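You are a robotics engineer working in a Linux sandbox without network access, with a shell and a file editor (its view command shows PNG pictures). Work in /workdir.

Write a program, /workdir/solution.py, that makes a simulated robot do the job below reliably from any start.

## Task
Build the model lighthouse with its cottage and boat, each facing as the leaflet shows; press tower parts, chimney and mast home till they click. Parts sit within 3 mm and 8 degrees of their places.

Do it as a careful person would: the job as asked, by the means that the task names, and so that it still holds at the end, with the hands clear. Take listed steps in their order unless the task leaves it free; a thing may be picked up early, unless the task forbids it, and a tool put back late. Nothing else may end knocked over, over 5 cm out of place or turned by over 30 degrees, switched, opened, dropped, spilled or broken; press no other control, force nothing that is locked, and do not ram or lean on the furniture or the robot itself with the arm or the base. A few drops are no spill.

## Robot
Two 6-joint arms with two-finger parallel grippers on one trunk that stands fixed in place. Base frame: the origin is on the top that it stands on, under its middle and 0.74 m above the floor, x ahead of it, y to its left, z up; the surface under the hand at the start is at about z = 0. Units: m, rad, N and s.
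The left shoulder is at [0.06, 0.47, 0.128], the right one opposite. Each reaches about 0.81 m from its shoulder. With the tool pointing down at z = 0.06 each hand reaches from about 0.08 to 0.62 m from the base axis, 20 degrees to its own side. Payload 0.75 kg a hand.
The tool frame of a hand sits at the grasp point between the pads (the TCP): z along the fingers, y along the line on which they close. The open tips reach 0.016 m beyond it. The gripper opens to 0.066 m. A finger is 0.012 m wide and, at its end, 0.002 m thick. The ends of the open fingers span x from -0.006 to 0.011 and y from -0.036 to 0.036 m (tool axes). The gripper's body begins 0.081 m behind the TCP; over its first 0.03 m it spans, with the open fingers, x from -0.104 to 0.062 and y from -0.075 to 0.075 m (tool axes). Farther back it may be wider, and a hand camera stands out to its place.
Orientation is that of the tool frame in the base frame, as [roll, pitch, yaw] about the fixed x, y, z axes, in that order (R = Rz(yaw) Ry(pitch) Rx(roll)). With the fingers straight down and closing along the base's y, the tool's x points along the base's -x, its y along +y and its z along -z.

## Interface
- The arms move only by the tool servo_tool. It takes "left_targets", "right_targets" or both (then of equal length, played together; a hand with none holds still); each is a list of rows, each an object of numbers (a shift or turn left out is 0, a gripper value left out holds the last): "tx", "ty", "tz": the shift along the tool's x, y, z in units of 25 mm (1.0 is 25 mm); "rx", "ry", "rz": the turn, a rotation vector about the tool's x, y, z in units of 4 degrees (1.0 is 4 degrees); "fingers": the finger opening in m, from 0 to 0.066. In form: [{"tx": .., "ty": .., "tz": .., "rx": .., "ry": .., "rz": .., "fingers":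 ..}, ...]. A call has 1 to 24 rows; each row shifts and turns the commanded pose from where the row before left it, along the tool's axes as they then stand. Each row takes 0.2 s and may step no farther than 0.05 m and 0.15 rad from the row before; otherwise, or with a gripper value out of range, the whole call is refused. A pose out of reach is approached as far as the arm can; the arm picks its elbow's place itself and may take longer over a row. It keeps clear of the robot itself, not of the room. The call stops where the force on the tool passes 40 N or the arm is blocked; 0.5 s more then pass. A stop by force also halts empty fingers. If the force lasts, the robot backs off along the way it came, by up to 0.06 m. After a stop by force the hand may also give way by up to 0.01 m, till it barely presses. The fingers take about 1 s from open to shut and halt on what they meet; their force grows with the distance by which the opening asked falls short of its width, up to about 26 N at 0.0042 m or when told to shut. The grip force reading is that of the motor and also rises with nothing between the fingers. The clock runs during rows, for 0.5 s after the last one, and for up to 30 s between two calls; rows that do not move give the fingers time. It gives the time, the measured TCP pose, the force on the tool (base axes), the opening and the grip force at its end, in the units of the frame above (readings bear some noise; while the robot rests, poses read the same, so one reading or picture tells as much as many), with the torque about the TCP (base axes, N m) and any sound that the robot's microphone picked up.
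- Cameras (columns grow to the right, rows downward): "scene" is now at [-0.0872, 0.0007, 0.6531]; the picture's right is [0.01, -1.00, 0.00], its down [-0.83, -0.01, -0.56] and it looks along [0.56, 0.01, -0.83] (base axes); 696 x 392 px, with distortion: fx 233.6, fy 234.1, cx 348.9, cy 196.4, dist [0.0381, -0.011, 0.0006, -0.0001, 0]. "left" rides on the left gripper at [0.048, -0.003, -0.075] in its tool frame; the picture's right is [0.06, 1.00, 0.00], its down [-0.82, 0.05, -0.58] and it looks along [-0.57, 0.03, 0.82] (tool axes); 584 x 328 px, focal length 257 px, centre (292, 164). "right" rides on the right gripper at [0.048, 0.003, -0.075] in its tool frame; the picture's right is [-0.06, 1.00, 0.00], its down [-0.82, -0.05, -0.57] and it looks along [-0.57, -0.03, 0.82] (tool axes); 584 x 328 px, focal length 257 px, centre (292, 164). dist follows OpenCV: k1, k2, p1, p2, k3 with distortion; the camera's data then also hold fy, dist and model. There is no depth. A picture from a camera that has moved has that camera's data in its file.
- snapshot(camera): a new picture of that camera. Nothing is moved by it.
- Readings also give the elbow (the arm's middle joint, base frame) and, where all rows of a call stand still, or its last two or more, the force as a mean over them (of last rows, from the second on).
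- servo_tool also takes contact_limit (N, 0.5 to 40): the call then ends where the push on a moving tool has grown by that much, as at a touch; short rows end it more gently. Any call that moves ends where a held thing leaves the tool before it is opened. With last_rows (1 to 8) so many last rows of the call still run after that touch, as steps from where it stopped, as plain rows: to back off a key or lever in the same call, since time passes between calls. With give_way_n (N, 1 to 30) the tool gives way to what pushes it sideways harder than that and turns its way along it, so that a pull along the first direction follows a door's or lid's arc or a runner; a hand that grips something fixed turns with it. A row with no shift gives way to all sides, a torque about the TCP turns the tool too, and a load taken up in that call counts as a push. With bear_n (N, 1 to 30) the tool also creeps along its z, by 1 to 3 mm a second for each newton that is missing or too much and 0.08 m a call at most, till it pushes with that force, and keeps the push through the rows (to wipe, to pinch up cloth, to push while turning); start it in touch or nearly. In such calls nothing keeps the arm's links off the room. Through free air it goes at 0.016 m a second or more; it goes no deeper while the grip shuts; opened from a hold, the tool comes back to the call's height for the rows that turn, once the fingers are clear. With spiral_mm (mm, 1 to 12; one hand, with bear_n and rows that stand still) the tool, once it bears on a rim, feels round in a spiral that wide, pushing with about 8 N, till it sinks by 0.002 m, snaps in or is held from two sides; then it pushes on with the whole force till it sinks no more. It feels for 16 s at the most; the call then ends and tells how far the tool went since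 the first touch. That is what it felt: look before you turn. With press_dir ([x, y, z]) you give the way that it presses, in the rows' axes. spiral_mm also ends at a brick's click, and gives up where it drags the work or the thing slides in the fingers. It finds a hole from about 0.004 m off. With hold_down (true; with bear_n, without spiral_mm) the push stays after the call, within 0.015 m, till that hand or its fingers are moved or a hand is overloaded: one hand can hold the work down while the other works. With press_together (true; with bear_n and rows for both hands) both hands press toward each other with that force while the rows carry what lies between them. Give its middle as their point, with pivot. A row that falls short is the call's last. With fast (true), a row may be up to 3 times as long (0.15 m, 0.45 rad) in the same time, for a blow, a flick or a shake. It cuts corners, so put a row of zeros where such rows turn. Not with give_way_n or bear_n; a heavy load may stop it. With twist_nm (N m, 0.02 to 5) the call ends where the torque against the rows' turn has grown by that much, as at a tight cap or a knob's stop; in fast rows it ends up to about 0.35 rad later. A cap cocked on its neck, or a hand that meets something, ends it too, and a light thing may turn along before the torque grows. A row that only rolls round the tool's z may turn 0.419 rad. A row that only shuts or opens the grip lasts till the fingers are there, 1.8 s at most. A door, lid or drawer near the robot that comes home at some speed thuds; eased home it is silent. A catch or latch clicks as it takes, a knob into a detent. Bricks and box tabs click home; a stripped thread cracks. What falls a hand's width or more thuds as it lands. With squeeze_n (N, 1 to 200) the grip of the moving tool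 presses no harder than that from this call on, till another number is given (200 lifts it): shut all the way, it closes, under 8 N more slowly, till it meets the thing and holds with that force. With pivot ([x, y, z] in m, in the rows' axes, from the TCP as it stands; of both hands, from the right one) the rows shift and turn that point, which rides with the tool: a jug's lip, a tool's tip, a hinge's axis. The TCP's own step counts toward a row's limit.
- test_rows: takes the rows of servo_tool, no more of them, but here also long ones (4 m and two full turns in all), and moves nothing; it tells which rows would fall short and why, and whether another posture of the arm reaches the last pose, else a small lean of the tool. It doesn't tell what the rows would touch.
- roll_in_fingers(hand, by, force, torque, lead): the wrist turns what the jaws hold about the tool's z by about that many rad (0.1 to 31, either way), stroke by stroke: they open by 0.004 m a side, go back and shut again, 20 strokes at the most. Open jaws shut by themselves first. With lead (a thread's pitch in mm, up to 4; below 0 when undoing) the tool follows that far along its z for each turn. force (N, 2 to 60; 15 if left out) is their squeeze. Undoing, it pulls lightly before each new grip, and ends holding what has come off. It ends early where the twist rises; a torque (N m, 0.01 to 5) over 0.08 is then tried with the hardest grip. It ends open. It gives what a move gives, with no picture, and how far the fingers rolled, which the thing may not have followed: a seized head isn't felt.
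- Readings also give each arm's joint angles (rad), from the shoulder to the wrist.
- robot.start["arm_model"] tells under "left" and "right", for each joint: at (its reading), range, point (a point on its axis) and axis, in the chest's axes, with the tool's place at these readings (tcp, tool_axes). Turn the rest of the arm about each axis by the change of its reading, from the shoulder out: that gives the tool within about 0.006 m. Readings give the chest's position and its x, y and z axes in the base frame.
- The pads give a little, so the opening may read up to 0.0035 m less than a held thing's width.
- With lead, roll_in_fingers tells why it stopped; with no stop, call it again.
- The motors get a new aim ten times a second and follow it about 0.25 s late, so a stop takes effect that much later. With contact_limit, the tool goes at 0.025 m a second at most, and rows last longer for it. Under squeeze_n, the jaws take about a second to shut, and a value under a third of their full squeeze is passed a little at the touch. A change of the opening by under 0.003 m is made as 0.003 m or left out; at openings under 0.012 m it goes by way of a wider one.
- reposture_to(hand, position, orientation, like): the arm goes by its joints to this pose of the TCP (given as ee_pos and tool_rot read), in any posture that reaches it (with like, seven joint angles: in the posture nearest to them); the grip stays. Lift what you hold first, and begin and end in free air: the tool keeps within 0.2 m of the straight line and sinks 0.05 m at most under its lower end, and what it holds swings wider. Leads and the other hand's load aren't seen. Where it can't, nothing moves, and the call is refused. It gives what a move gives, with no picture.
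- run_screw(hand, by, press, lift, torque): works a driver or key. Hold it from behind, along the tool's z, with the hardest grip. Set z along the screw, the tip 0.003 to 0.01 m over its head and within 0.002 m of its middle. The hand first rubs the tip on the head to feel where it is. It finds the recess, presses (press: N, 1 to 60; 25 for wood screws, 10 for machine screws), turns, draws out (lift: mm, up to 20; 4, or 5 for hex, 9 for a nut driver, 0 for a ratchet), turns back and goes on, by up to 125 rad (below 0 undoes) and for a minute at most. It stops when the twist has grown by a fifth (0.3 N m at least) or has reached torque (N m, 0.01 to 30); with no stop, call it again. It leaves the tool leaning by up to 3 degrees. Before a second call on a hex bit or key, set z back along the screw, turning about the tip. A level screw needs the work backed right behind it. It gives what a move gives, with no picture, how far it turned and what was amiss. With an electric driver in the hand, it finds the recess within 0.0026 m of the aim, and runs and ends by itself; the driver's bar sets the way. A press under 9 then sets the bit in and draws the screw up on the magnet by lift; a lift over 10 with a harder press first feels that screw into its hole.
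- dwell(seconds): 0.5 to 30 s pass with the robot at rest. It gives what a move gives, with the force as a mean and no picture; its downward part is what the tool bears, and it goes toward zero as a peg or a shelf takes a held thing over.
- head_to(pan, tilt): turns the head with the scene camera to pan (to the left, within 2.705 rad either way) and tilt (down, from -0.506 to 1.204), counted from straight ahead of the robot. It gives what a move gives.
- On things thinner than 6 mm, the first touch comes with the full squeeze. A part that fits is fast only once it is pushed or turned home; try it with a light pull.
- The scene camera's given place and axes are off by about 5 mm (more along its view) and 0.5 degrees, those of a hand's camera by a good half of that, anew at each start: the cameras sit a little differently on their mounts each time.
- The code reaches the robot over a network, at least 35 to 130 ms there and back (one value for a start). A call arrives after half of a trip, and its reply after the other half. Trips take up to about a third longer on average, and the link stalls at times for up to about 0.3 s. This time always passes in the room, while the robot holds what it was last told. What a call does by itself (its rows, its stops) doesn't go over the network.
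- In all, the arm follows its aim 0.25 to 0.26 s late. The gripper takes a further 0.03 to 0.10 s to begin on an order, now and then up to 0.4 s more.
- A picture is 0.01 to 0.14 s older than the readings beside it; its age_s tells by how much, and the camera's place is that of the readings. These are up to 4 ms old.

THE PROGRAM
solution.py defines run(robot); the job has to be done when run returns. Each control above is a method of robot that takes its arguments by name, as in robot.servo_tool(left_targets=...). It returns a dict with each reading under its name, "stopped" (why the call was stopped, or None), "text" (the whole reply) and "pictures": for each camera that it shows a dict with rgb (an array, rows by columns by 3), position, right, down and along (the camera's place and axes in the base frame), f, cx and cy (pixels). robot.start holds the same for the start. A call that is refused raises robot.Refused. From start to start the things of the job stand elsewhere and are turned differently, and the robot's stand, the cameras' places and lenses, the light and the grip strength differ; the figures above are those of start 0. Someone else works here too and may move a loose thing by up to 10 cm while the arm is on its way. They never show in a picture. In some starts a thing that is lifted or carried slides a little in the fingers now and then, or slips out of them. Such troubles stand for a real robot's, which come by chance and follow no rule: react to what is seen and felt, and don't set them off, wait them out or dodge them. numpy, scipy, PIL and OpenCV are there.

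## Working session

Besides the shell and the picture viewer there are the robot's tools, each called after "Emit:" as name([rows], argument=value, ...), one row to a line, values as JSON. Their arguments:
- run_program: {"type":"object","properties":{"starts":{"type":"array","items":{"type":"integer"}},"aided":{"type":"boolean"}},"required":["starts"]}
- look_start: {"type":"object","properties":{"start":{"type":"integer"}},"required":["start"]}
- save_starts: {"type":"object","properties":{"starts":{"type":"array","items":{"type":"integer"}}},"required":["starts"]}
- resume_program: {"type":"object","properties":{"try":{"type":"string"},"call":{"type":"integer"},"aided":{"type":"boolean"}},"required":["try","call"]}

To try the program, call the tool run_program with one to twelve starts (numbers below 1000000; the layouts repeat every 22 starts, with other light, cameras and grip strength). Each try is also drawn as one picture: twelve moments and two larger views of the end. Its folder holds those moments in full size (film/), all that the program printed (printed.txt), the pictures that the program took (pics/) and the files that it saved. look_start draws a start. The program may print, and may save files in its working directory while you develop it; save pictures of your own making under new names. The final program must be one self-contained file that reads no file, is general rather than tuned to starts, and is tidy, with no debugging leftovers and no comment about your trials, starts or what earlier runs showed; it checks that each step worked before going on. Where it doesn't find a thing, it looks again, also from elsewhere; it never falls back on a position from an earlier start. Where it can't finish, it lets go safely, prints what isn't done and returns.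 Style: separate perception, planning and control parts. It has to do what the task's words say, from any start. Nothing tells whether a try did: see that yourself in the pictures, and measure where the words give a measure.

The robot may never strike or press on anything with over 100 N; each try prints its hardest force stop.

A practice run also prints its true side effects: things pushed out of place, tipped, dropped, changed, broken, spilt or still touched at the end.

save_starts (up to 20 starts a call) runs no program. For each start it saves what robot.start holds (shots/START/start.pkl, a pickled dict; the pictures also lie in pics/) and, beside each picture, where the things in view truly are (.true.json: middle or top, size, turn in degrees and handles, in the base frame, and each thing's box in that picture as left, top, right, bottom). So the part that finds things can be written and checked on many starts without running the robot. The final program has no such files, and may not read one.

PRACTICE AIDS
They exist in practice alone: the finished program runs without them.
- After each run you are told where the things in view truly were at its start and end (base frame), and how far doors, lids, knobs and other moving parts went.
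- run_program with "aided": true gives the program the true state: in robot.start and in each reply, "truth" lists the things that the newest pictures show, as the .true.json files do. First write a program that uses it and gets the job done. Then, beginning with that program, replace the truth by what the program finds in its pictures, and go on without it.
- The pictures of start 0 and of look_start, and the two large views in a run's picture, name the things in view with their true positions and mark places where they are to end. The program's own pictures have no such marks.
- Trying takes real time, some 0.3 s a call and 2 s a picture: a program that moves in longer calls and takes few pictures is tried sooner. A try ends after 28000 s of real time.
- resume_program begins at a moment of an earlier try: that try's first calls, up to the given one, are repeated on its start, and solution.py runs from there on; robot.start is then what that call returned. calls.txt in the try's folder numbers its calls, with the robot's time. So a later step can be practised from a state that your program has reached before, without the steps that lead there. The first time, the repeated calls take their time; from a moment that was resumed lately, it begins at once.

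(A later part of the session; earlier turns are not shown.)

```bash
cd /workdir && cat src/80_scout.py dev/x_trace.py dev/x5.py dev/sm.py dev/t28.py dev/t29.py
```

```text
# ======================================================================================
# Control: looking around
# ======================================================================================

HEAD_POSES = ((0, 0.9), (0.3, 0.75), (-0.3, 0.75), (0, 1.15), (0, 0.55))    # pan and tilt
SEARCH_PLACES = ((0.62, 0.25), (0.65, 0.05), (0.42, 0.3), (0.38, 0.05), (0.42, -0.3), (0.62, -0.3), (0.65, -0.1),
                 (0.5, 0.5), (0.25, 0.2), (0.25, -0.2), (0.5, -0.5))
FACING_EVIDENCE = 150    # in pixels times log odds
PARKED = np.array([0.0, -0.25, 1.55, 0, 1.3, 0])


def oblique_and_new(target, shots, slant=35 * DEG, fronts=np.zeros((1, 3))):
    """Rates lines of sight: best are those at a slant, well apart from the earlier shots' and against the fronts."""
    earlier = np.reshape([shot.sight(target) for shot in shots], (-1, 3))

    def merit(sights):
        apart = np.arccos(np.clip(sights @ earlier.T, -1, 1)).min(1, initial=1.2)
        return 3 * apart - ((np.arccos(-sights[:, 2]) - slant) / (18 * DEG)) ** 2 + 9 * np.maximum(-sights @ fronts.T, 0).mean(1)
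    return merit


class Scout:
    """Takes the cameras where they are needed, and keeps the world up to date."""

    def __init__(self, robot, world, arms):
        self.robot, self.world, self.arms = robot, world, arms
        self.blanks = {kind: [] for kind in PARTS}    # places where a close look didn't find a part

    def park(self, side):
        if np.abs(self.arms[side].tool.joints - PARKED).max() > 0.15:
            self.arms[side].travel(PARKED)

    def call(self, side):
        """Gives an arm the table to itself."""
        if not self.world.held(OTHER[side]):
            self.park(OTHER[side])
        return self.arms[side]

    def overview(self, pan, tilt):
        self.robot.head_to(pan=pan, tilt=tilt)
        return View(self.robot.snapshot(camera="scene")["pictures"]["scene"])

    def spot(self, view, kind, names, allowed):
        """Looks for large things of one kind in a picture of the whole table."""
        world = self.world
        for guess in [] if all(map(world.knows, names)) else guess_places(world, [view], kind, [np.eye(4)], allowed, len(names) + 1):
            wanted = [name for name in names if not world.knows(name)]
            if wanted and guess.score > 0.38 and not any(clashes(guess, thing) for thing in world.present()):
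                world.put(wanted[0], kind, guess.pose, resting_doubt(kind, guess.pose, 10 * MM, 1.5 * DEG))
        return all(map(world.knows, names))

    def survey_table(self):
        """Finds the leaflet's stand, gets the arms out of the picture, and finds the island, the trays and any clutter."""
        world = self.world
        for pose in HEAD_POSES:
            if world.knows("leaflet") or self.spot(self.overview(*pose), KINDS["leaflet"], ["leaflet"], lambda places: places[:, 0] < 0.45):
                break
        for side in SIDES:
            self.park(side)
        for pose in HEAD_POSES:
            view = self.overview(*pose)
            if self.spot(view, KINDS["island"], ["island"], in_workspace):
                complete = self.spot(view, KINDS["tray"], ["first tray", "second tray"], lambda places: world.ground.firm(places, 0.05))
                world.ground.survey(view, world.present(), world.things["island"].middle())
                if complete:
                    return
        if not world.knows("island"):
            raise Trouble("the island isn't to be seen")

    def look(self, arm, things, shifted=()):
        """Takes a picture and fits things in it, in this order; shifted tells how far some may have been shifted."""
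        shot = arm.shoot()
        for thing in dict.fromkeys(things):
            self.world.sight(shot, thing, dict(shifted).get(thing))
        return shot

    def visit(self, sides, target, distance, merit):
        """Takes a hand's camera to a view of a target; gives the arm, or None."""
        plan = plan_view(self.world, [side for side in sides if not self.world.held(side)], target, distance, merit)
        if plan is None:
            return None
        arm = self.call(plan[0])
        if self.world.openings[arm.side] < WIDE_OPEN - 0.004:
            arm.grip(WIDE_OPEN)
        arm.travel(plan[1])
        return arm

    def survey_kit(self):
        """Looks at the island and the trays with both hands, which also shows where the hands truly are."""
        world, shots = self.world, []
        for side in SIDES:
            fixtures = [thing for thing in world.present() if thing.kind.name in ("island", "tray")]
            for thing in fixtures:
                if thing.kind.name == "island" or thing.placed()[1, 3] * SHOULDER[side][1] > 0:
                    target, earlier = thing.placed()[:3, 3], []
                    for _ in range(2):
                        arm = self.visit([side], target, 0.16 + 0.85 * thing.kind.mesh.radius, oblique_and_new(target, earlier))
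                        if arm is not None:
                            earlier.append(self.look(arm, [thing] + [other for other in fixtures if other is not thing]))
                    shots += earlier
        return shots

    def landmarks(self, place, but=None):
        """The known things around a place by which a camera can tell where it is, the island first."""
        things = [thing for thing in self.world.near(place, 0.13) if thing is not but and thing.kind.name != "leaflet"]
        return [self.world.things["island"]] + things[:7]

    def audit(self, shot):
        """Marks the loose things that a shot should show, but doesn't, as lost. Gives those that matter."""
        gone = [thing for thing in shot.absent if thing.parent is None]
        for thing in gone:
            thing.lost = True
        return [thing for thing in gone if thing.kind.on or thing.kind.large]

    def possible(self, kind, places):
        """Whether a part is worth looking for at these places."""
        blanks = np.reshape(self.blanks[kind], (-1, 1, 3))
        return self.world.ground.firm(places, 0) & (norm((places - blanks)[..., :2]) > 0.02).all(0)

    def take_stock(self):
        """Finds all parts; those that aren't clear from afar get a closer look."""
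        world = self.world
        for thing, score in identify(world, world.views(self.survey_kit()), first_rests, self.possible, (0.55, 0.4)).items():
            if score < 0.55:
                self.examine(thing)
        self.search(first_rests)
        for thing in world.present():
            if thing.kind.stand and thing.upright():
                place = thing.placed()[:3, 3] * (1, 1, 0)
                world.put(thing.kind.stand, KINDS[thing.kind.stand], frame(place + UP * world.floor(place[None])), spread(MM, DEG), thing)

    def examine(self, thing):
        """Looks at a loose piece from close by till it is clear how it lies and faces, or that it isn't there."""
        world, kind, shots, fronts, place = self.world, thing.kind, [], np.zeros((1, 3)), thing.middle()
        for _ in range(5):
            arm = self.visit(SIDES, place, 0.15, oblique_and_new(place, shots, 40 * DEG, fronts))
            if arm is None:
                break
            shots.append(self.look(arm, self.landmarks(place, thing)))
            if len(shots) <= 2:
                score = recognise(world, world.views(shots), thing, place)
                if thing.lost or (len(shots) == 1 and (score < 0.6 or not thing.upright())):
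                    continue
            elif thing.lost:
                break
            clear = True
            if kind.facings > 1 and thing.upright():
                poses, scores = facings(world, world.views(shots), thing)
                likely = poses[scores > -FACING_EVIDENCE]
                thing.pose, fronts = poses[scores.argmax()], -likely[:, :3, 1]
                clear = (likely[:, :3, 0] @ thing.pose[:3, 0]).min() > np.cos(12 * DEG)
            if (world.sight(shots[-1], thing) or 0) > GOOD_FIT and clear:
                break
        thing.examined = not thing.lost
        if thing.lost:
            self.blanks[kind].append(place)

    def search(self, resting):
        """Looks for the missing parts: around the places where they were last seen, and then all over the table."""
        world, shots, lasts, visits = self.world, [], {}, Counter()
        places = [np.array([x, y, 0]) for x, y in SEARCH_PLACES]
        while places:
            missing = [kind for kind in PARTS if not world.knows(kind.name)]
            if not missing:
                return
            for kind in missing:
                if kind.name in world.things and not self.blanks[kind]:
                    lasts.setdefault(kind, world.things[kind.name].middle() * (1, 1, 0))
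            kind = min(missing, key=lambda kind: visits[kind] + 3 * (kind not in lasts))
            places.sort(key=lambda place: norm(place - lasts.get(kind, place)))
            target = lasts[kind] if kind in lasts and visits[kind] < 3 else places.pop(0)
            visits[kind] += 1
            arm = self.visit(SIDES, target, 0.26, oblique_and_new(target, shots[-2:], 25 * DEG))
            if arm is not None:
                shots.append(self.look(arm, self.landmarks(target)))
                self.audit(shots[-1])
                self.find_fixtures()
                thresholds = (0.5, 0.2) if len(shots) > 1 else (0.6,)
                for thing in identify(world, world.views(shots[-2:]), resting, self.possible, thresholds):
                    self.examine(thing)

    def find_fixtures(self):
        """Finds the island and the trays again if any of them has been moved."""
        moved = [thing for thing in self.world.things.values() if thing.lost and thing.kind.large]
        if moved:
            self.survey_table()
        for thing in moved:
            target, shots = thing.middle(), []
            for _ in range(2 * thing.known()):
                arm = self.visit(SIDES, target, 0.3, oblique_and_new(target, shots))
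                if arm is not None:
                    shots.append(self.look(arm, [thing] + self.landmarks(target)))
            if not thing.known():
                del self.world.things[thing.name]

    def find_missing(self):
        self.find_fixtures()
        self.blanks = {kind: [] for kind in PARTS}
        self.search(rests)
        for kind in PARTS:
            if not self.world.knows(kind.name):
                raise Trouble(f"the {kind.name} isn't to be found")
# tracing wrapper round the real program: log.txt (details), short prints, overlay pictures v###.jpg, checkpoints ck####.pkl
exec(open('/workdir/dev/aid.py').read())
import sys,pickle,time,traceback,os,io
LOG=open('log.txt','w',buffering=1)
def log(*a): print(*a,file=LOG)
RESUME=globals().get('RESUME'); HOOK=globals().get('HOOK')
class Spy:
    def __init__(s,robot):
        s.robot,s.start,s.Refused,s.truth,s.n,s.log=robot,robot.start,robot.Refused,{},0,[]; s.see(robot.start)
    def see(s,r):
        for t in r.get('truth') or []:
            if t['name'] in TRUE: s.truth[TRUE[t['name']]]=dict(t,n=s.n)
    def __getattr__(s,name):
        def call(**kw):
            try: r=getattr(s.robot,name)(**kw)
            except s.Refused as e: log('REFUSED',s.n,name,e); s.log.append((name,kw,None)); raise
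            s.n+=1; s.see(r); s.log.append((name,kw,{k:v for k,v in r.items() if k!='text'} if KEEP else None))
            if r.get('stopped') or r.get('heard'): log('  !!',s.n,(r.get('stopped') or '')[:150],r.get('heard',''))
            return r
        return call
KEEP=True; SPY=None
class Pk(pickle.Pickler):
    def persistent_id(s,o):
        if isinstance(o,Kind): return 'kind:'+o.name
        if isinstance(o,Spy): return 'robot:'
        if isinstance(o,type) and globals().get(o.__name__) is o and o.__name__ not in('Counter','Rotation'): return 'class:'+o.__name__
class Upk(pickle.Unpickler):
    def persistent_load(s,p):
        a,b=p.split(':'); return KINDS[b] if a=='kind' else SPY if a=='robot' else globals()[b]
def checkpoint(job):
    with open('ck%04d.pkl'%SPY.n,'wb') as f: Pk(f).dump(job)
def short(n): return n if ' ' not in n else ''.join(x[0] for x in n.split())
def wrap_method(cls,name,before=None,after=None):
    f=getattr(cls,name)
    def g(self,*a,**k):
        if before: before(self,*a,**k)
        r=f(self,*a,**k)
        if after: after(self,r,*a,**k)
        return r
    setattr(cls,name,g)
def true_rel(w,name):
    """error of the estimate, judged from the island"""
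    T=SPY.truth
    if name not in T or T[name]['n']!=SPY.n or 'island' not in T: return ''
    k=KINDS[name]; P=inverse(w.things['island'].placed())@w.things[name].placed(); Q=inverse(true_pose(T['island']))
    e=apply(P,k.mesh.middle)-apply(Q,T[name]['centre'])
    return ' err[%s]'%' '.join('%.1f'%v for v in true_pose(T['island'])[:3,:3]@e/MM)+(' yaw %.0f'%np.degrees(wrap(heading(P)-heading(Q)-T[name]['yaw']*DEG)))*(not k.round)+' tilt %d/%.0f'%(T[name]['tilt'],np.degrees(np.arccos(np.clip(P[2,2],-1,1))))
FOCUS=[None]
def after_look(s,shot,arm,things,shifted=()):
    w=s.world; f=FOCUS[0]
    log('  look',SPY.n,arm.side[0],' '.join('%s %.2f%s'%(short(k)[:5],v,'!'*(w.things[k] in shot.absent)) for k,v in shot.qualities.items()),true_rel(w,f.name) if f is not None and not f.lost else '')
    B=w.bodies(); cv2.imwrite('v%04d.jpg'%SPY.n,label(draw(shot.view,B,[i for i,t in enumerate(w.present()) if t.name in shot.qualities],s=1.5),'%d %s'%(SPY.n,f.name if f else '')),[1,88])
wrap_method(Scout,'look',after=after_look)
def state(arm,tag):
    r=arm.reply; s=arm.side; f=FOCUS[0]; w=arm.world; x=''
    if f is not None and f.parent is arm.tool and w.knows(f.kind.on):
        S=w.seat(f.kind); P=f.placed()
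        if P[2,2]<0: P=P@frame(2*f.kind.mesh.middle,turn(1,np.pi))
        d=(P-S)[:3,3]/MM
        if norm(d)<60: x=' rel[%.1f %.1f %.1f] tilt %.1f'%(*d,np.degrees(np.arccos(min(1,P[:3,2]@S[:3,2]))))
    log('   ',SPY.n,tag,'e[%.1f %.1f %.1f]'%tuple(arm.error()/MM),'lag',' '.join('%d'%v for v in (arm.commanded()-arm.tool.joints)*1e3),'F %.0f %.0f %.0f'%tuple(r[s+'_contact_force']),'op %.1f'%(r[s+'_opening']/MM),x)
wrap_method(Arm,'creep',after=lambda a,r,*x,**k:state(a,'creep' if k.get('upright',True) else 'lower'))
wrap_method(Arm,'command_to',after=lambda a,r,*x:state(a,'cmd') if sys._getframe(2).f_code.co_name!='creep' else 0)
wrap_method(Arm,'grip',after=lambda a,r,*x:state(a,'grip'))
wrap_method(Arm,'travel',after=lambda a,r,*x:state(a,'travel'))
def begin(tag):
    def f(h,*a):
        FOCUS[0]=h.thing; m=h.move; T=(m.source if tag=='pick' else m.target)@m.hold.tool
        log('==',SPY.n,tag,h.thing.name,m.side,'exact' if m.hold.exact else 'pinch','w%.0f'%(m.hold.width/MM),'lean %.0f'%np.degrees(np.arctan2(-T[2,0],-T[2,2])),'at',T[:3,3].round(3),'q',h.arm.tool.joints_for(T).round(2))
    return f
for nm in('pick','fit','set_down'): wrap_method(Handler,nm,before=begin(nm))
wrap_method(Handler,'back_off',before=lambda h:log('==',SPY.n,'back off'))
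wrap_method(Handler,'press',after=lambda h,r,*a:log('  pressed',r))
_sits=sits
def sits(kind,pose,seat):
    r=_sits(kind,pose,seat); log('  sits',kind.name,r,six(np.r_[apply(pose,kind.mesh.middle)-apply(seat,kind.mesh.middle),difference(pose,seat)[3:]])); return r
def ex(s,t,*a): FOCUS[0]=t; log('==',SPY.n,'examine',t.name,t.middle().round(3))
wrap_method(Scout,'examine',before=ex,after=lambda s,r,t,*a:log('  examined',t.examined,true_rel(s.world,t.name) if t.examined else ''))
def se(s,*a):
    m=[k.name for k in PARTS if not s.world.knows(k.name)]
    if m: log('==',SPY.n,'search',m)
wrap_method(Scout,'search',before=se)
wrap_method(Scout,'survey_table',before=lambda s:log('==',SPY.n,'survey_table'))
wrap_method(Job,'step',before=lambda j,k:checkpoint(j))
_identify=identify
def identify(*a):
    r=_identify(*a); log('  identified',' '.join('%s %.2f'%(short(t.name),v) for t,v in r.items())); return r
_recognise=recognise
def recognise(w,v,t,p):
    r=_recognise(w,v,t,p); log('  recognised %.2f'%r,not t.lost); return r
_facings=facings
def facings(*a):
    P,sc=_facings(*a); far=np.abs(wrap((np.arange(len(sc))-sc.argmax())*2*np.pi/len(sc)))>.22; log('  facings best',sc.argmax(),'margin %.0f'%-sc[far].max()); return P,sc
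_init=Trouble.__init__
def init(self,*a): _init(self,*a); log('TROUBLE',SPY.n,str(self)[:200])
Trouble.__init__=init
if RESUME:
    def _resume(job,robot):
        job.__dict__.update(Upk(open('/workdir/runs/%s/ck%04d.pkl'%RESUME,'rb')).load().__dict__); SPY.n=RESUME[1]; job.prepare=lambda:job.__dict__.pop('prepare')
    Job.__init__=_resume
if HOOK: HOOK()
_run=run
def run(robot):
    global SPY
    SPY=Spy(robot); t=time.time()
    try: _run(SPY)
    except Exception: log(traceback.format_exc()); print(traceback.format_exc()[-300:])
    finally:
        print('calls',SPY.n,'real %.0f'%(time.time()-t))
        if KEEP: pickle.dump((SPY.start,SPY.log),open('log.pkl','wb'))
exec(open('/workdir/dev/x_trace.py').read())
"""one line per move. usage: sm.py runglob [-q: only moves with trouble]"""
import sys,glob,re
quiet='-q' in sys.argv
for d in [d for a in sys.argv[1:] if a[0]!='-' for d in sorted(glob.glob('/workdir/runs/'+a+'*'))]:
    L=open(d+'/log.txt').read().split('\n'); print('#',d.split('/')[-1]); rows=[]; cur=None; low=False
    def ab(s):
        for a,b in(('wide red ring','wrr'),('wide white ring','wwr'),('narrow red ring','nrr'),('narrow white ring','nwr')): s=s.replace(a,b)
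        return s
    for l in map(ab,L):
        t=l.split()
        if not t: continue
        if t[0]=='==':
            if t[2] in('fit','set_down') and cur and cur['k']=='pick': cur['s']+=' > %s%s'%('' if t[2]=='fit' else 'DOWN ',t[8]); cur['k']=t[2]; continue
            cur=dict(k=t[2],s='%s '%t[1]+(' '.join([t[3],t[4][0].upper()+t[8]]+[t[5]]*(t[5]!='exact')) if t[2]=='pick' else ' '.join(t[2:4] if t[2]=='examine' else t[2:9])),x='',tries=0,press=0,q=1,bad=False); rows.append(cur)
        elif cur is None: continue
        elif t[0]=='TROUBLE': cur['x']+=' [T%s %s]'%(t[1],' '.join(t[2:])[:70]); cur['bad']=True
        elif t[0]=='REFUSED': cur['x']+=' [REF %s]'%' '.join(t[1:])[:70]; cur['bad']=True
        elif t[0]=='!!':
            if 'stopped' not in l: cur['x']+=' '+''.join(t[2:])[:20]
        elif t[0]=='sits': cur['x']+=' '+' '.join(t[3:]); cur['bad']|=t[2]!='True'
        elif t[0]=='examined': cur['x']+=' '+' '.join(t[1:]); cur['bad']|=t[1]!='True'
        elif t[0]=='recognised': cur['x']+=' '+t[1]
        elif t[0]=='facings': cur['x']+=' m'+t[-1]
        elif t[0]=='look':
            for n,q in re.findall(r'([a-z]+) (\d\.\d\d!?)',l.split('err')[0]):
                if float(q.rstrip('!'))<.4: cur['x']+=' %s@%s:%s'%(n,t[1],q[1:])
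        elif t[0]=='Traceback': cur['x']+=' EXC '+[x for x in L if x.strip()][-1][:100]; cur['bad']=True
        if len(t)>1 and t[0].isdigit():
            if t[1]=='lower' and not low: cur['tries']+=1
            if t[1]=='cmd' and cur['k']=='fit': cur['press']+=1
            low=t[1]=='lower'
    for r in rows:
        if not quiet or r['bad'] or r['tries']>2: print(' ',r['s'],('x%d p%d'%(r['tries'],r['press']-r['tries']))*(r['k']=='fit'),r['x'][:400])
exec(open('/workdir/dev/lib.py').read())
import re
for run in sys.argv[1:]:
    start,L=pickle.load(open(f'/workdir/runs/{run}/log.pkl','rb')); L=[l for l in L if l[2] is not None]; last=None
    for i,(n,kw,r) in enumerate(L[:700]):
        if r.get('heard'): print('   ',i+1,r['heard'])
        T={TRUE.get(t['name']):t for t in r.get('truth') or []}
        if n=='snapshot':
            z={k.name:(T[k.name]['foot_top_z'][0],T[k.name]['tilt']) for k in PARTS[:9] if k.name in T and norm(np.array(T[k.name]['centre'][:2])-(.495,-.085))<.035 and T[k.name]['foot_top_z'][0]<k.seat[2]*MM+.25}
            z={k:v for k,v in z.items() if abs(v[0]-dict(zip([p.name for p in PARTS],np.array([30,68,102,136,170,204,218.5,218,249.6])*MM))[k])<.005}
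            if z and z!=last: print(i+1,' '.join('%s %.1f/%d'%(''.join(x[0] for x in k.split()),v[0]/MM,v[1]) for k,v in z.items())); last=z
    print(T[list(T)[0]])
exec(open('/workdir/dev/lib.py').read())
run,a,b=sys.argv[1],int(sys.argv[2]),int(sys.argv[3]); side=sys.argv[4] if len(sys.argv)>4 else 'right'
start,L=pickle.load(open(f'/workdir/runs/{run}/log.pkl','rb')); L=[l for l in L if l[2] is not None]
off=int(sys.argv[5]) if len(sys.argv)>5 else 0
lag={}
for l in open(f'/workdir/runs/{run}/log.txt'):
    t=l.split()
    if 'lag' in t: i=t.index('lag'); lag[int(t[0])]=(t[1],np.array(t[i+1:i+7],float))
q0=joints_in(L[a-1-off][2],side); J=jacobian(side,q0)
print('per 10 N',(yielding(side,q0,-10*UP)*1e3).round(1),'sink/mm',np.linalg.solve(J,np.r_[-UP,0,0,0]).round(1))
rad=unit((forward(side,q0)[:3,3]-SHOULDER[side])*(1,1,0)); tan=np.cross(UP,rad)
for n in range(a,b+1):
    r=L[n-1-off][2]; q=joints_in(r,side)
    if n in lag:
        d=(apply(forward(side,q),PAD/2)-apply(forward(side,q0),PAD/2))/MM; F=np.array(r[side+'_contact_force'])
        print(n,lag[n][0],'dq',((q-q0)*1e3).round().astype(int),'lag',lag[n][1].astype(int),'rad %.1f tan %.1f z %.1f'%(d@rad,d@tan,d[2]),'F %.0f %.0f %.0f'%(F@rad,F@tan,F[2]),r.get('heard') or '')
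```

```bash
cd /workdir && ls runs | tail -8 && python3 dev/sm.py 023_start0 | head -30 && python3 dev/sm.py 023_start1 | head -14 && python3 dev/sm.py 023_start2 | head -14
```

```text
018_start0
019_start0
020_start0
021_start0
022_start0
023_start0
023_start1
023_start2
# 023_start0
  2 survey_table  
  38 examine gallery   0.55 0.59 True err[-0.4 -2.0 0.3] tilt 0/0
  45 examine glass   0.70 True err[-0.7 -2.3 0.5] tilt 0/0
  48 examine foot   0.76 m-0 0.73 m-0 m549 True err[-0.2 -1.9 0.6] yaw -1 tilt 0/0
  60 foot R20 > 20 x2 p2  snap [-0.3 -0.1 0.3 | -0.3 0.0 0.4]
  134 wrr R20 > 20 x1 p4  holde@138:.37 snap [-0.1 0.1 -0.8 | 0.2 0.4 0.5]
  202 wwr R25 > 25 x1 p4  snap [0.3 0.1 0.2 | 0.1 -0.1 0.5]
  259 nrr R25   holde@263:.22! [T282 stopped in row 9 (right hand): the held thing left the tool; the comma]
  282 back off  
  289 search ['nrr']  
  293 examine nrr   0.76 True err[1.1 -2.0 -0.6] tilt 0/0
  296 nrr R35 > 35 x2 p1  snap [-0.5 -0.2 0.8 | -0.1 -0.2 0.2]
  367 nwr R30 > 30 x3 p2  pop snap [-1.1 1.0 2.0 | 0.5 0.2 0.6]
  462 gallery R35 > 34 x2 p7  pop snap [-0.9 0.0 1.9 | -0.0 -0.4 0.8]
  539 beacon R35 > 33 x5 p8  snap [-4.3 0.4 4.6 | 0.1 1.1 -0.4] [T652 the beacon doesn't sit in its place]
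  652 back off   [T658 the right arm can't reach so far]
  658 examine beacon   0.42 0.42 False
  668 search ['beacon']  
  676 examine beacon   0.42 0.42 False
  690 examine beacon   0.42 0.42 False
  711 examine beacon   0.42 0.42 False
  730 examine beacon   0.42 0.42 False
  753 examine beacon   0.42 0.42 False
  769 examine beacon   0.42 0.42 False
  785 examine beacon   0.42 0.42 False
  801 examine beacon   [REF 802 reposture_to it found no way there; nothing moved] 0.42 [REF 805 reposture_to it found no way there; nothing moved] 0.42 [REF 808 reposture_to it found no way there; nothing moved] False [T821 the beacon isn't to be found]
  821 search ['beacon']  
  828 examine beacon   0.42 0.42 False [REF 842 reposture_to it found no way there; nothing moved]
  843 examine beacon   0.42 0.42 False
# 023_start1
  2 survey_table  
  38 examine foot   0.67 m351 True err[1.4 -1.5 0.2] yaw -2 tilt 0/0
  41 foot R20 > 20 x2 p6  snap [0.3 0.4 0.1 | 0.2 0.4 0.3]
  126 wrr R20 > 20 x1 p7  snap [-0.2 0.4 0.0 | -0.0 0.0 -0.3]
  188 wwr R30 > 30 x6 p2  holde@195:.21! snap [-0.5 0.1 0.6 | -0.2 0.3 0.1]
  334 nrr R25 > 25 x6 p0  pop snap [-1.3 0.1 1.8 | -0.0 -0.1 -0.2]
  464 nwr R30 > 29 x1 p4  snap [-1.5 0.3 1.2 | 0.1 0.3 0.3]
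  520 gallery R35 > 34 x2 p3  snap [-2.9 0.1 1.7 | 0.0 -0.3 -0.5] [T592 the gallery doesn't sit in its place]
  592 back off  
  599 examine gallery   0.42 0.42 False
  612 search ['gallery']  
  622 examine gallery   0.42 0.42 False
  646 examine gallery   0.42 0.42 False
# 023_start2
  2 survey_table  
  38 examine gallery   0.64 True err[0.6 -3.4 -0.1] tilt 0/0
  41 examine foot   0.71 m292 True err[-0.0 -2.3 0.4] yaw -3 tilt 0/0
  44 foot R15 > 15 x1 p1  snap [0.0 0.1 0.2 | -0.3 0.1 -0.0]
  97 wrr R15 > 15 x1 p3  holde@101:.29 holde@104:.32 holde@108:.29 holde@113:.39 snap [-0.2 0.3 -0.3 | -0.2 0.0 0.1]
  152 wwr R20 > 20 x1 p8  holde@156:.27 holde@159:.20 holde@163:.12! snap [-0.4 0.2 0.7 | -0.0 0.6 -0.8]
  212 nrr R20 > 20 x6 p0  [T356 the nrr doesn't go onto its peg]
  356 back off  
  363 set_down nrr right exact w40 lean 24  
  383 examine nrr   0.81 True err[-0.5 -1.4 -0.5] tilt 0/0
  387 nrr R30 > 29 x1 p3  snap,pop [-1.4 -0.0 0.7 | -0.2 -0.4 -0.1]
  444 nwr R20 > 19 x1 p5  snap [-1.2 0.1 2.5 | -0.0 0.1 -0.2] [T504 the nwr doesn't sit in its place]
  504 back off  
```

```bash
cd /workdir && sed -n '/== .* fit narrow white/,/== .* pick gallery/p' runs/023_start0/log.txt | cut -c1-170
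```

```text
== 395 fit narrow white ring right exact w36 lean 30 at [ 0.509 -0.083  0.192] q [ 0.74  0.52  1.04 -0.01  1.06 -0.17]
    397 travel e[0.7 -1.9 -2.7] lag 3 -36 -6 1 -4 2 F 6 4 -3 op 35.8  rel[-12.2 -17.4 56.0] tilt 0.9
  look 398 r nwr 0.80 nrr 0.65  err[-0.1 -0.7 0.9] tilt 4/3
    399 creep e[0.3 0.6 1.6] lag 1 -39 6 3 -12 0 F 14 12 6 op 35.8  rel[-9.4 -11.0 51.6] tilt 0.3
    400 creep e[0.2 -0.9 -1.7] lag 2 -9 -3 2 -6 0 F -6 -6 -2 op 35.8  rel[-6.3 -8.6 39.6] tilt 0.2
    401 creep e[-0.7 -1.0 0.4] lag 1 -4 -7 4 -6 -1 F -4 -4 1 op 35.8  rel[-3.9 -4.8 33.1] tilt 0.1
    402 creep e[0.2 -0.5 -0.0] lag 1 -4 -10 8 -2 -5 F -1 -3 2 op 35.8  rel[0.3 -0.5 23.9] tilt 0.1
  look 403 r nwr 0.83 nrr 0.72  err[-0.5 -0.8 0.9] tilt 0/0
    404 creep e[-1.5 2.2 -1.4] lag -1 -4 -14 4 3 -1 F -7 -6 -1 op 35.8  rel[-0.1 0.6 20.1] tilt 0.1
    405 creep e[-1.8 1.3 -0.8] lag -3 -9 -4 3 -11 -1 F -3 -3 0 op 35.8  rel[-0.9 0.1 17.7] tilt 0.5
    406 creep e[-0.1 1.2 -1.3] lag -2 -29 -2 0 -8 1 F 10 9 3 op 35.8  rel[0.4 0.7 14.2] tilt 0.2
  look 407 r nwr 0.82 nrr 0.78  err[0.0 -0.8 0.5] tilt 0/0
    408 creep e[0.5 0.5 1.7] lag -1 -32 9 0 -19 1 F 7 7 3 op 35.8  rel[0.5 0.5 14.2] tilt 0.2
    409 creep e[0.9 0.3 -2.6] lag -1 -33 0 0 -8 2 F 13 12 3 op 35.8  rel[0.9 0.3 9.9] tilt 0.0
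    410 creep e[0.6 0.1 -2.7] lag 0 -34 -3 0 -2 4 F 14 13 3 op 35.8  rel[0.6 0.1 9.8] tilt 0.0
    411 creep e[0.5 -0.2 -3.0] lag 0 -35 -7 0 0 5 F 10 8 -1 op 35.8  rel[0.5 -0.2 9.5] tilt 0.1
    412 creep e[0.1 -1.1 -3.3] lag 0 -36 -10 0 -1 3 F 8 7 -2 op 35.8  rel[0.0 -1.1 9.2] tilt 0.4
    413 creep e[0.3 -1.3 -2.8] lag 1 -35 -15 4 1 -4 F 3 2 -4 op 35.8  rel[0.2 -1.3 9.7] tilt 0.3
    414 creep e[-0.6 -0.9 -1.8] lag 1 -36 -13 4 -5 -5 F 3 2 -5 op 35.8  rel[-0.7 -1.0 10.8] tilt 0.5
    415 creep e[-0.1 0.2 2.4] lag 1 -35 -8 0 -6 -1 F 10 9 0 op 35.8  rel[-0.1 0.3 14.9] tilt 0.2
    416 creep e[0.4 0.5 3.5] lag 2 -31 -9 -3 0 2 F 14 12 2 op 35.8  rel[0.5 0.6 15.9] tilt 0.6
    417 lower e[1.2 -0.2 3.2] lag 3 -8 -8 0 1 3 F -7 -6 -2 op 35.8  rel[1.3 -0.1 13.2] tilt 0.4
    418 lower e[0.7 0.6 2.6] lag 2 -12 -4 2 0 3 F -8 -7 -2 op 35.8  rel[0.8 0.6 10.1] tilt 0.2
    419 lower e[0.4 0.5 4.4] lag 1 -27 4 4 -7 0 F 8 7 3 op 35.8  rel[0.4 0.5 9.4] tilt 0.1
    420 cmd e[-0.6 0.1 1.1] lag 0 -19 -1 -1 -6 1 F -9 -8 -5 op 35.8  rel[-0.2 0.6 10.6] tilt 0.1
    421 creep e[-1.1 0.3 -2.3] lag -1 -20 -6 -2 -4 3 F -6 -6 -5 op 35.8  rel[-1.1 0.2 16.0] tilt 0.3
    422 creep e[-0.2 0.6 -3.0] lag -1 -21 -12 -2 2 2 F -7 -5 -4 op 35.8  rel[-0.3 0.5 21.0] tilt 0.1
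  look 423 r nwr 0.82 nrr 0.72  err[-0.7 -0.7 0.3] tilt 1/0
    424 creep e[0.1 0.1 -0.1] lag -1 -23 -4 0 -5 1 F 3 3 2 op 35.8  rel[1.5 -1.5 21.4] tilt 0.2
    425 creep e[1.1 -0.1 -1.2] lag 0 -28 -3 0 -3 0 F 10 9 2 op 35.8  rel[2.1 -1.2 17.3] tilt 0.1
    426 creep e[2.1 -1.0 0.6] lag 2 -31 5 0 -10 0 F 10 9 5 op 35.8  rel[2.5 -1.5 16.1] tilt 0.1
  look 427 r nwr 0.81 nrr 0.77  err[0.0 -1.6 0.3] tilt 1/0
    428 creep e[2.4 -1.1 -1.7] lag 4 -33 2 1 -2 -2 F 12 12 5 op 35.8  rel[2.4 -1.1 10.8] tilt 0.1
    429 creep e[0.4 -0.2 -2.3] lag 3 -34 -1 2 0 -4 F 13 12 3 op 35.8  rel[0.4 -0.2 10.2] tilt 0.2
    430 creep e[-0.7 0.9 -2.7] lag 2 -36 -2 0 0 0 F 12 11 1 op 35.8  rel[-0.7 0.9 9.8] tilt 0.2
    431 creep e[-1.2 -0.3 -3.4] lag 1 -37 -5 2 -4 1 F 12 10 1 op 35.8  rel[-1.2 -0.4 9.2] tilt 0.6
    432 creep e[-1.0 1.0 -0.9] lag 0 -36 -7 0 0 4 F 14 13 2 op 35.8  rel[-0.9 1.0 11.6] tilt 0.0
    433 creep e[-1.2 1.2 -0.9] lag -1 -36 -9 -1 1 4 F 8 9 0 op 35.8  rel[-1.2 1.2 11.6] tilt 0.0
    434 creep e[-0.5 0.3 -0.7] lag -2 -35 -12 3 4 3 F 9 8 -1 op 35.8  rel[-0.4 0.2 11.8] tilt 0.2
    435 lower e[-0.5 0.2 0.6] lag -3 -35 -6 6 -2 1 F 14 13 3 op 35.8  rel[-0.4 0.1 10.6] tilt 0.2
    436 lower e[-0.9 1.3 3.1] lag -5 -36 1 3 -9 0 F 10 10 3 op 35.8  rel[-0.9 1.3 10.6] tilt 0.1
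    437 lower e[0.6 -0.5 4.7] lag -2 -36 6 2 -13 1 F 11 10 4 op 35.8  rel[0.6 -0.5 9.7] tilt 0.1
    438 cmd e[-0.6 -0.2 -0.9] lag 0 -18 -10 -2 1 1 F -3 -2 -3 op 35.8  rel[-0.0 -0.6 8.9] tilt 0.2
    439 creep e[0.0 -1.5 -1.9] lag 3 -16 -17 -4 4 7 F -7 -7 -4 op 35.8  rel[0.0 -1.6 16.4] tilt 0.2
    440 creep e[1.0 -1.9 0.5] lag 4 -5 -19 0 6 2 F -11 -10 -5 op 35.8  rel[1.0 -1.9 24.5] tilt 0.1
  look 441 r nwr 0.82 nrr 0.67  err[-0.6 -0.9 0.7] tilt 1/0
    442 creep e[-0.1 0.5 3.3] lag 0 -6 -6 4 -2 -3 F 2 0 3 op 35.8  rel[1.4 -1.1 24.8] tilt 0.2
    443 creep e[-0.1 0.3 3.7] lag 0 -6 0 6 -8 -4 F 0 0 4 op 35.8  rel[0.9 -0.8 22.2] tilt 0.2
    444 creep e[0.5 -0.1 1.1] lag 0 -7 2 7 -9 -3 F -0 -0 4 op 35.8  rel[1.0 -0.7 16.6] tilt 0.1
  look 445 r nwr 0.82 nrr 0.77  err[-0.5 -1.7 0.6] tilt 1/1
    446 creep e[0.5 0.3 -1.5] lag 0 -8 -4 9 0 -7 F 2 1 4 op 35.8  rel[0.5 0.3 11.0] tilt 0.1
    447 lower e[0.1 0.3 -0.7] lag 0 -9 0 6 -5 -3 F 1 0 4 op 35.8  rel[0.1 0.3 9.3] tilt 0.0
    448 lower e[0.0 0.3 0.1] lag 0 -10 5 6 -11 -1 F 2 1 5 op 35.8  rel[0.0 0.3 7.7] tilt 0.1
    449 lower e[0.2 0.1 -0.4] lag 0 -13 9 6 -15 0 F 0 -0 5 op 35.8  rel[0.2 0.0 4.6] tilt 0.2
  !! 450  pop
    450 lower e[0.9 1.6 0.5] lag 1 -28 14 0 -11 1 F 9 8 6 op 35.8  rel[0.9 1.7 2.9] tilt 0.4
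    451 lower e[0.5 0.7 2.8] lag 1 -20 5 -2 0 0 F 10 10 8 op 35.6  rel[0.6 0.8 2.8] tilt 0.8
    452 lower e[-0.1 0.4 5.2] lag 1 -3 7 -1 -1 -1 F -8 -9 2 op 35.6  rel[-0.0 0.5 2.6] tilt 0.5
    453 cmd e[-1.0 0.6 4.9] lag 2 2 9 5 3 -6 F -1 -1 8 op 35.6  rel[-1.0 0.7 2.4] tilt 0.4
  !! 454  snap
    454 cmd e[-2.1 0.4 3.8] lag 2 8 9 0 9 2 F -4 -6 10 op 35.6  rel[-2.0 0.4 1.3] tilt 0.2
  pressed True
    455 cmd e[-0.4 0.2 0.6] lag 0 -20 -1 1 -5 -1 F -7 -6 -3 op 35.6  rel[-2.4 0.6 1.9] tilt 0.2
    456 grip e[-0.1 0.1 2.2] lag 0 -20 4 0 -10 0 F -9 -9 -5 op 45.6 
    457 creep e[-0.6 -0.0 -0.8] lag -1 -21 0 1 -9 0 F -9 -8 -4 op 45.6 
    458 creep e[-0.4 0.5 -2.0] lag -1 -21 -4 0 -4 -2 F 4 4 1 op 45.6 
    459 creep e[-0.7 -0.1 -5.3] lag -1 -21 -18 -1 5 0 F -4 -3 -5 op 45.6 
    460 creep e[-1.2 0.2 -1.2] lag -1 -21 -13 -3 -1 5 F -4 -4 -5 op 45.6 
  look 462 r nwr 0.71  err[-0.9 -0.3 0.1] tilt 0/1
  sits narrow white ring True [-1.1 1.0 2.0 | 0.5 0.2 0.6]
== 462 pick gallery right exact w54 lean 35 at [ 0.44  -0.396  0.028] q [-0.03  0.23  2.14  0.77  0.78 -1.89]
```

```bash
cd /workdir && sed -n '/== .* fit beacon/,/back off/p' runs/023_start0/log.txt | cut -c1-170 | tail -48
```

```text
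    609 creep e[0.1 -0.7 -0.7] lag 3 -37 0 5 -14 1 F 2 2 -4 op 13.6  rel[0.1 -0.8 9.3] tilt 0.3
    610 lower e[1.1 0.7 1.4] lag 3 -36 2 3 -7 0 F 16 14 7 op 13.6  rel[1.2 0.8 8.9] tilt 0.5
    611 lower e[0.7 0.6 3.8] lag 3 -35 6 4 -6 -1 F 16 14 9 op 13.6  rel[0.8 0.7 8.8] tilt 0.5
    612 cmd e[-0.4 -0.5 0.1] lag 1 -15 -13 -4 3 4 F -3 -3 -4 op 13.6  rel[0.4 0.3 8.9] tilt 0.6
    613 creep e[-0.2 -1.5 -0.9] lag 1 -1 -25 0 9 1 F -12 -12 -7 op 13.6  rel[-0.2 -1.6 14.9] tilt 0.1
    614 creep e[-0.0 -1.1 -0.5] lag 2 2 -34 0 15 4 F -13 -13 -8 op 13.6  rel[0.1 -1.1 21.0] tilt 0.2
  look 615 r beaco 0.78 galle 0.72  err[-1.6 -2.6 0.3] tilt 4/0
    616 creep e[-1.6 1.2 4.3] lag -1 -30 -2 0 -7 0 F 6 8 2 op 13.6  rel[-0.2 -0.4 23.3] tilt 0.1
    617 creep e[0.7 1.6 -1.0] lag -2 -37 1 3 -5 -2 F 16 16 8 op 13.6  rel[1.7 0.5 15.0] tilt 0.1
    618 creep e[0.8 0.1 -0.3] lag -2 -38 3 8 -8 -6 F 16 16 7 op 13.6  rel[1.3 -0.6 12.7] tilt 0.2
  look 619 r beaco 0.79 galle 0.73  err[-1.4 -2.2 0.1] tilt 4/0
    620 creep e[0.2 0.2 -1.0] lag -1 -38 2 4 -8 -5 F 16 16 7 op 13.6  rel[0.1 0.2 9.0] tilt 0.2
    621 lower e[-0.2 -0.1 1.3] lag -1 -38 8 4 -13 -8 F 15 14 7 op 13.6  rel[-0.2 -0.1 8.8] tilt 0.1
    622 lower e[-0.1 -0.2 3.8] lag 0 -29 0 2 -2 -5 F 14 13 8 op 13.6  rel[0.0 -0.1 8.8] tilt 0.6
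    623 cmd e[0.0 -0.1 -0.1] lag 0 -19 -7 0 0 0 F 0 -0 -0 op 13.6  rel[0.0 -0.2 8.7] tilt 0.6
    624 creep e[-0.5 -1.8 -1.3] lag 1 4 -34 2 17 -4 F -11 -11 -8 op 13.6  rel[-0.4 -1.8 14.5] tilt 0.2
    625 creep e[-0.0 -0.4 -0.5] lag 1 -1 -24 0 9 -1 F -12 -13 -8 op 13.6  rel[-0.1 -0.4 21.0] tilt 0.1
  look 626 r beaco 0.77 galle 0.71  err[-1.2 -2.8 0.2] tilt 4/0
    627 creep e[-1.2 1.7 -0.5] lag -3 -26 -22 4 8 -2 F 16 16 8 op 13.6  rel[0.2 0.0 18.5] tilt 0.1
    628 creep e[-0.3 1.5 2.0] lag -5 -31 -5 7 -1 -4 F 15 15 8 op 13.6  rel[0.7 0.4 18.0] tilt 0.2
    629 creep e[0.8 -0.0 -0.5] lag -3 -35 -2 8 -4 -5 F 16 16 8 op 13.6  rel[1.3 -0.7 12.5] tilt 0.2
  look 630 r beaco 0.79 galle 0.75  err[-1.6 -2.3 1.0] tilt 4/0
    631 creep e[0.3 -0.2 -1.1] lag 0 -29 -15 0 6 1 F 15 16 7 op 13.6  rel[0.2 -0.1 8.9] tilt 0.3
    632 lower e[-0.0 -0.8 0.6] lag 0 -27 -15 -2 4 4 F 15 14 7 op 13.6  rel[-0.0 -0.8 8.1] tilt 0.2
    633 lower e[1.0 -1.0 2.8] lag 3 -28 -6 -6 0 8 F 14 13 6 op 13.6  rel[1.0 -0.9 7.8] tilt 0.3
    634 lower e[0.2 -0.4 0.8] lag 3 -27 -14 -6 4 7 F 7 6 1 op 13.6  rel[0.1 -0.4 3.4] tilt 0.1
    635 lower e[0.5 -0.2 2.1] lag 3 -28 -7 -3 0 7 F 15 14 8 op 13.6  rel[0.6 -0.2 2.1] tilt 0.1
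    636 lower e[0.8 0.0 4.5] lag 2 -28 -1 0 0 2 F 14 12 8 op 13.6  rel[0.9 0.0 2.0] tilt 0.3
    637 cmd e[-1.6 -1.4 4.5] lag 1 -4 -18 -1 20 4 F 11 10 11 op 13.6  rel[-1.5 -1.4 2.0] tilt 0.5
    638 cmd e[-4.4 -2.9 4.8] lag 1 1 -10 0 8 2 F -8 -8 -1 op 13.6  rel[-4.5 -3.0 2.3] tilt 0.3
    639 cmd e[-5.0 -3.0 4.8] lag 1 4 -2 2 8 1 F -5 -6 3 op 13.6  rel[-5.2 -3.1 2.3] tilt 0.6
    640 cmd e[-5.5 -2.9 4.4] lag 1 7 3 2 11 1 F -7 -7 5 op 13.8  rel[-5.8 -3.0 2.0] tilt 0.8
    641 cmd e[-6.4 -2.6 3.3] lag 1 10 9 1 13 0 F 2 0 13 op 13.6  rel[-6.8 -2.7 0.8] tilt 1.2
    642 cmd e[-6.7 -3.1 3.1] lag 2 15 12 3 18 0 F -4 -4 11 op 13.6  rel[-7.1 -3.2 0.7] tilt 1.4
    643 cmd e[-7.0 -3.8 3.2] lag 2 17 24 5 14 0 F -3 -4 12 op 13.8  rel[-7.6 -4.1 0.8] tilt 1.8
  !! 644  snap
    644 cmd e[-7.3 -4.6 2.0] lag 5 22 25 4 19 2 F 8 7 23 op 13.8  rel[-8.0 -4.8 -0.5] tilt 2.1
  pressed True
    645 cmd e[-0.5 -0.8 0.9] lag 0 -16 -7 1 -2 -1 F -4 -4 -2 op 13.8  rel[-8.5 -5.6 0.4] tilt 2.1
    646 grip e[-0.5 -0.9 0.9] lag 0 -16 -7 1 -2 -1 F -1 0 -1 op 23.8 
    647 creep e[-0.5 -0.8 -3.5] lag 0 -1 -30 1 13 -1 F -9 -9 -7 op 23.8 
    648 creep e[-0.3 -0.4 0.3] lag 0 1 -31 0 15 1 F -12 -11 -8 op 23.8 
    649 creep e[-0.6 -0.6 1.1] lag 1 -1 -21 -1 4 5 F -11 -11 -8 op 23.8 
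    650 creep e[0.2 -0.9 -0.3] lag 1 3 -33 2 13 1 F -12 -12 -9 op 23.8 
  look 652 r galle 0.74 beaco 0.86  err[-3.0 -3.6 4.8] tilt 0/1
  sits beacon False [-4.3 0.4 4.6 | 0.1 1.1 -0.4]
TROUBLE 652 the beacon doesn't sit in its place
== 652 back off
```

```bash
cd /workdir; ls dev; grep -l "spiral\|bear_n" dev/* runs/*/*.py 2>/dev/null; grep -l "spiral\|bear_n" runs/*/calls.txt; ls runs; ls runs/023_start0 | grep -v "^v\|^ck" | head
```

```text
__pycache__
aid.py
ba.py
cams.pkl
ed.py
ex.py
fix0.pkl
fix1.pkl
fix10.pkl
fix11.pkl
fix2.pkl
fix3.pkl
fix4.pkl
fix5.pkl
fix6.pkl
fix7.pkl
fix8.pkl
fix9.pkl
lib.py
objs.pkl
pal.py
par.json
par.sh
plot.py
rect.py
replay.py
shapes.py
sm.py
t1.py
t10.py
t11.py
t12.py
t13.py
t14.py
t15.py
t16.py
t17.py
t18.py
t19.py
t2.py
t20.py
t21.py
t22.py
t23.py
t24.py
t25.py
t26.py
t27.py
t28.py
t29.py
t3.py
t4.py
t5.py
t6.py
t7.py
t8.py
t8b.py
t9.py
tk.py
x1.py
x2.py
x3.py
x4.py
x5.py
x6.py
x_common.py
x_spy.py
x_trace.py
runs/011_start0/solution.py
runs/012_start0/solution.py
runs/013_start0/solution.py
runs/013_start3/solution.py
runs/014_start3/solution.py
runs/015_start3/solution.py
002_start1
004_start0
005_start0
006_start0
007_start0
008_start0
009_start0
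010_start0
011_start0
012_start0
013_start0
013_start3
014_start3
015_start3
016_start0
016_start4
017_start1
017_start10
017_start11
017_start2
017_start3
017_start5
017_start6
017_start7
017_start8
017_start9
018_start0
019_start0
020_start0
021_start0
022_start0
023_start0
023_start1
023_start2
calls.txt
film
film.png
log.pkl
log.txt
pics
printed.txt
solution.py
```

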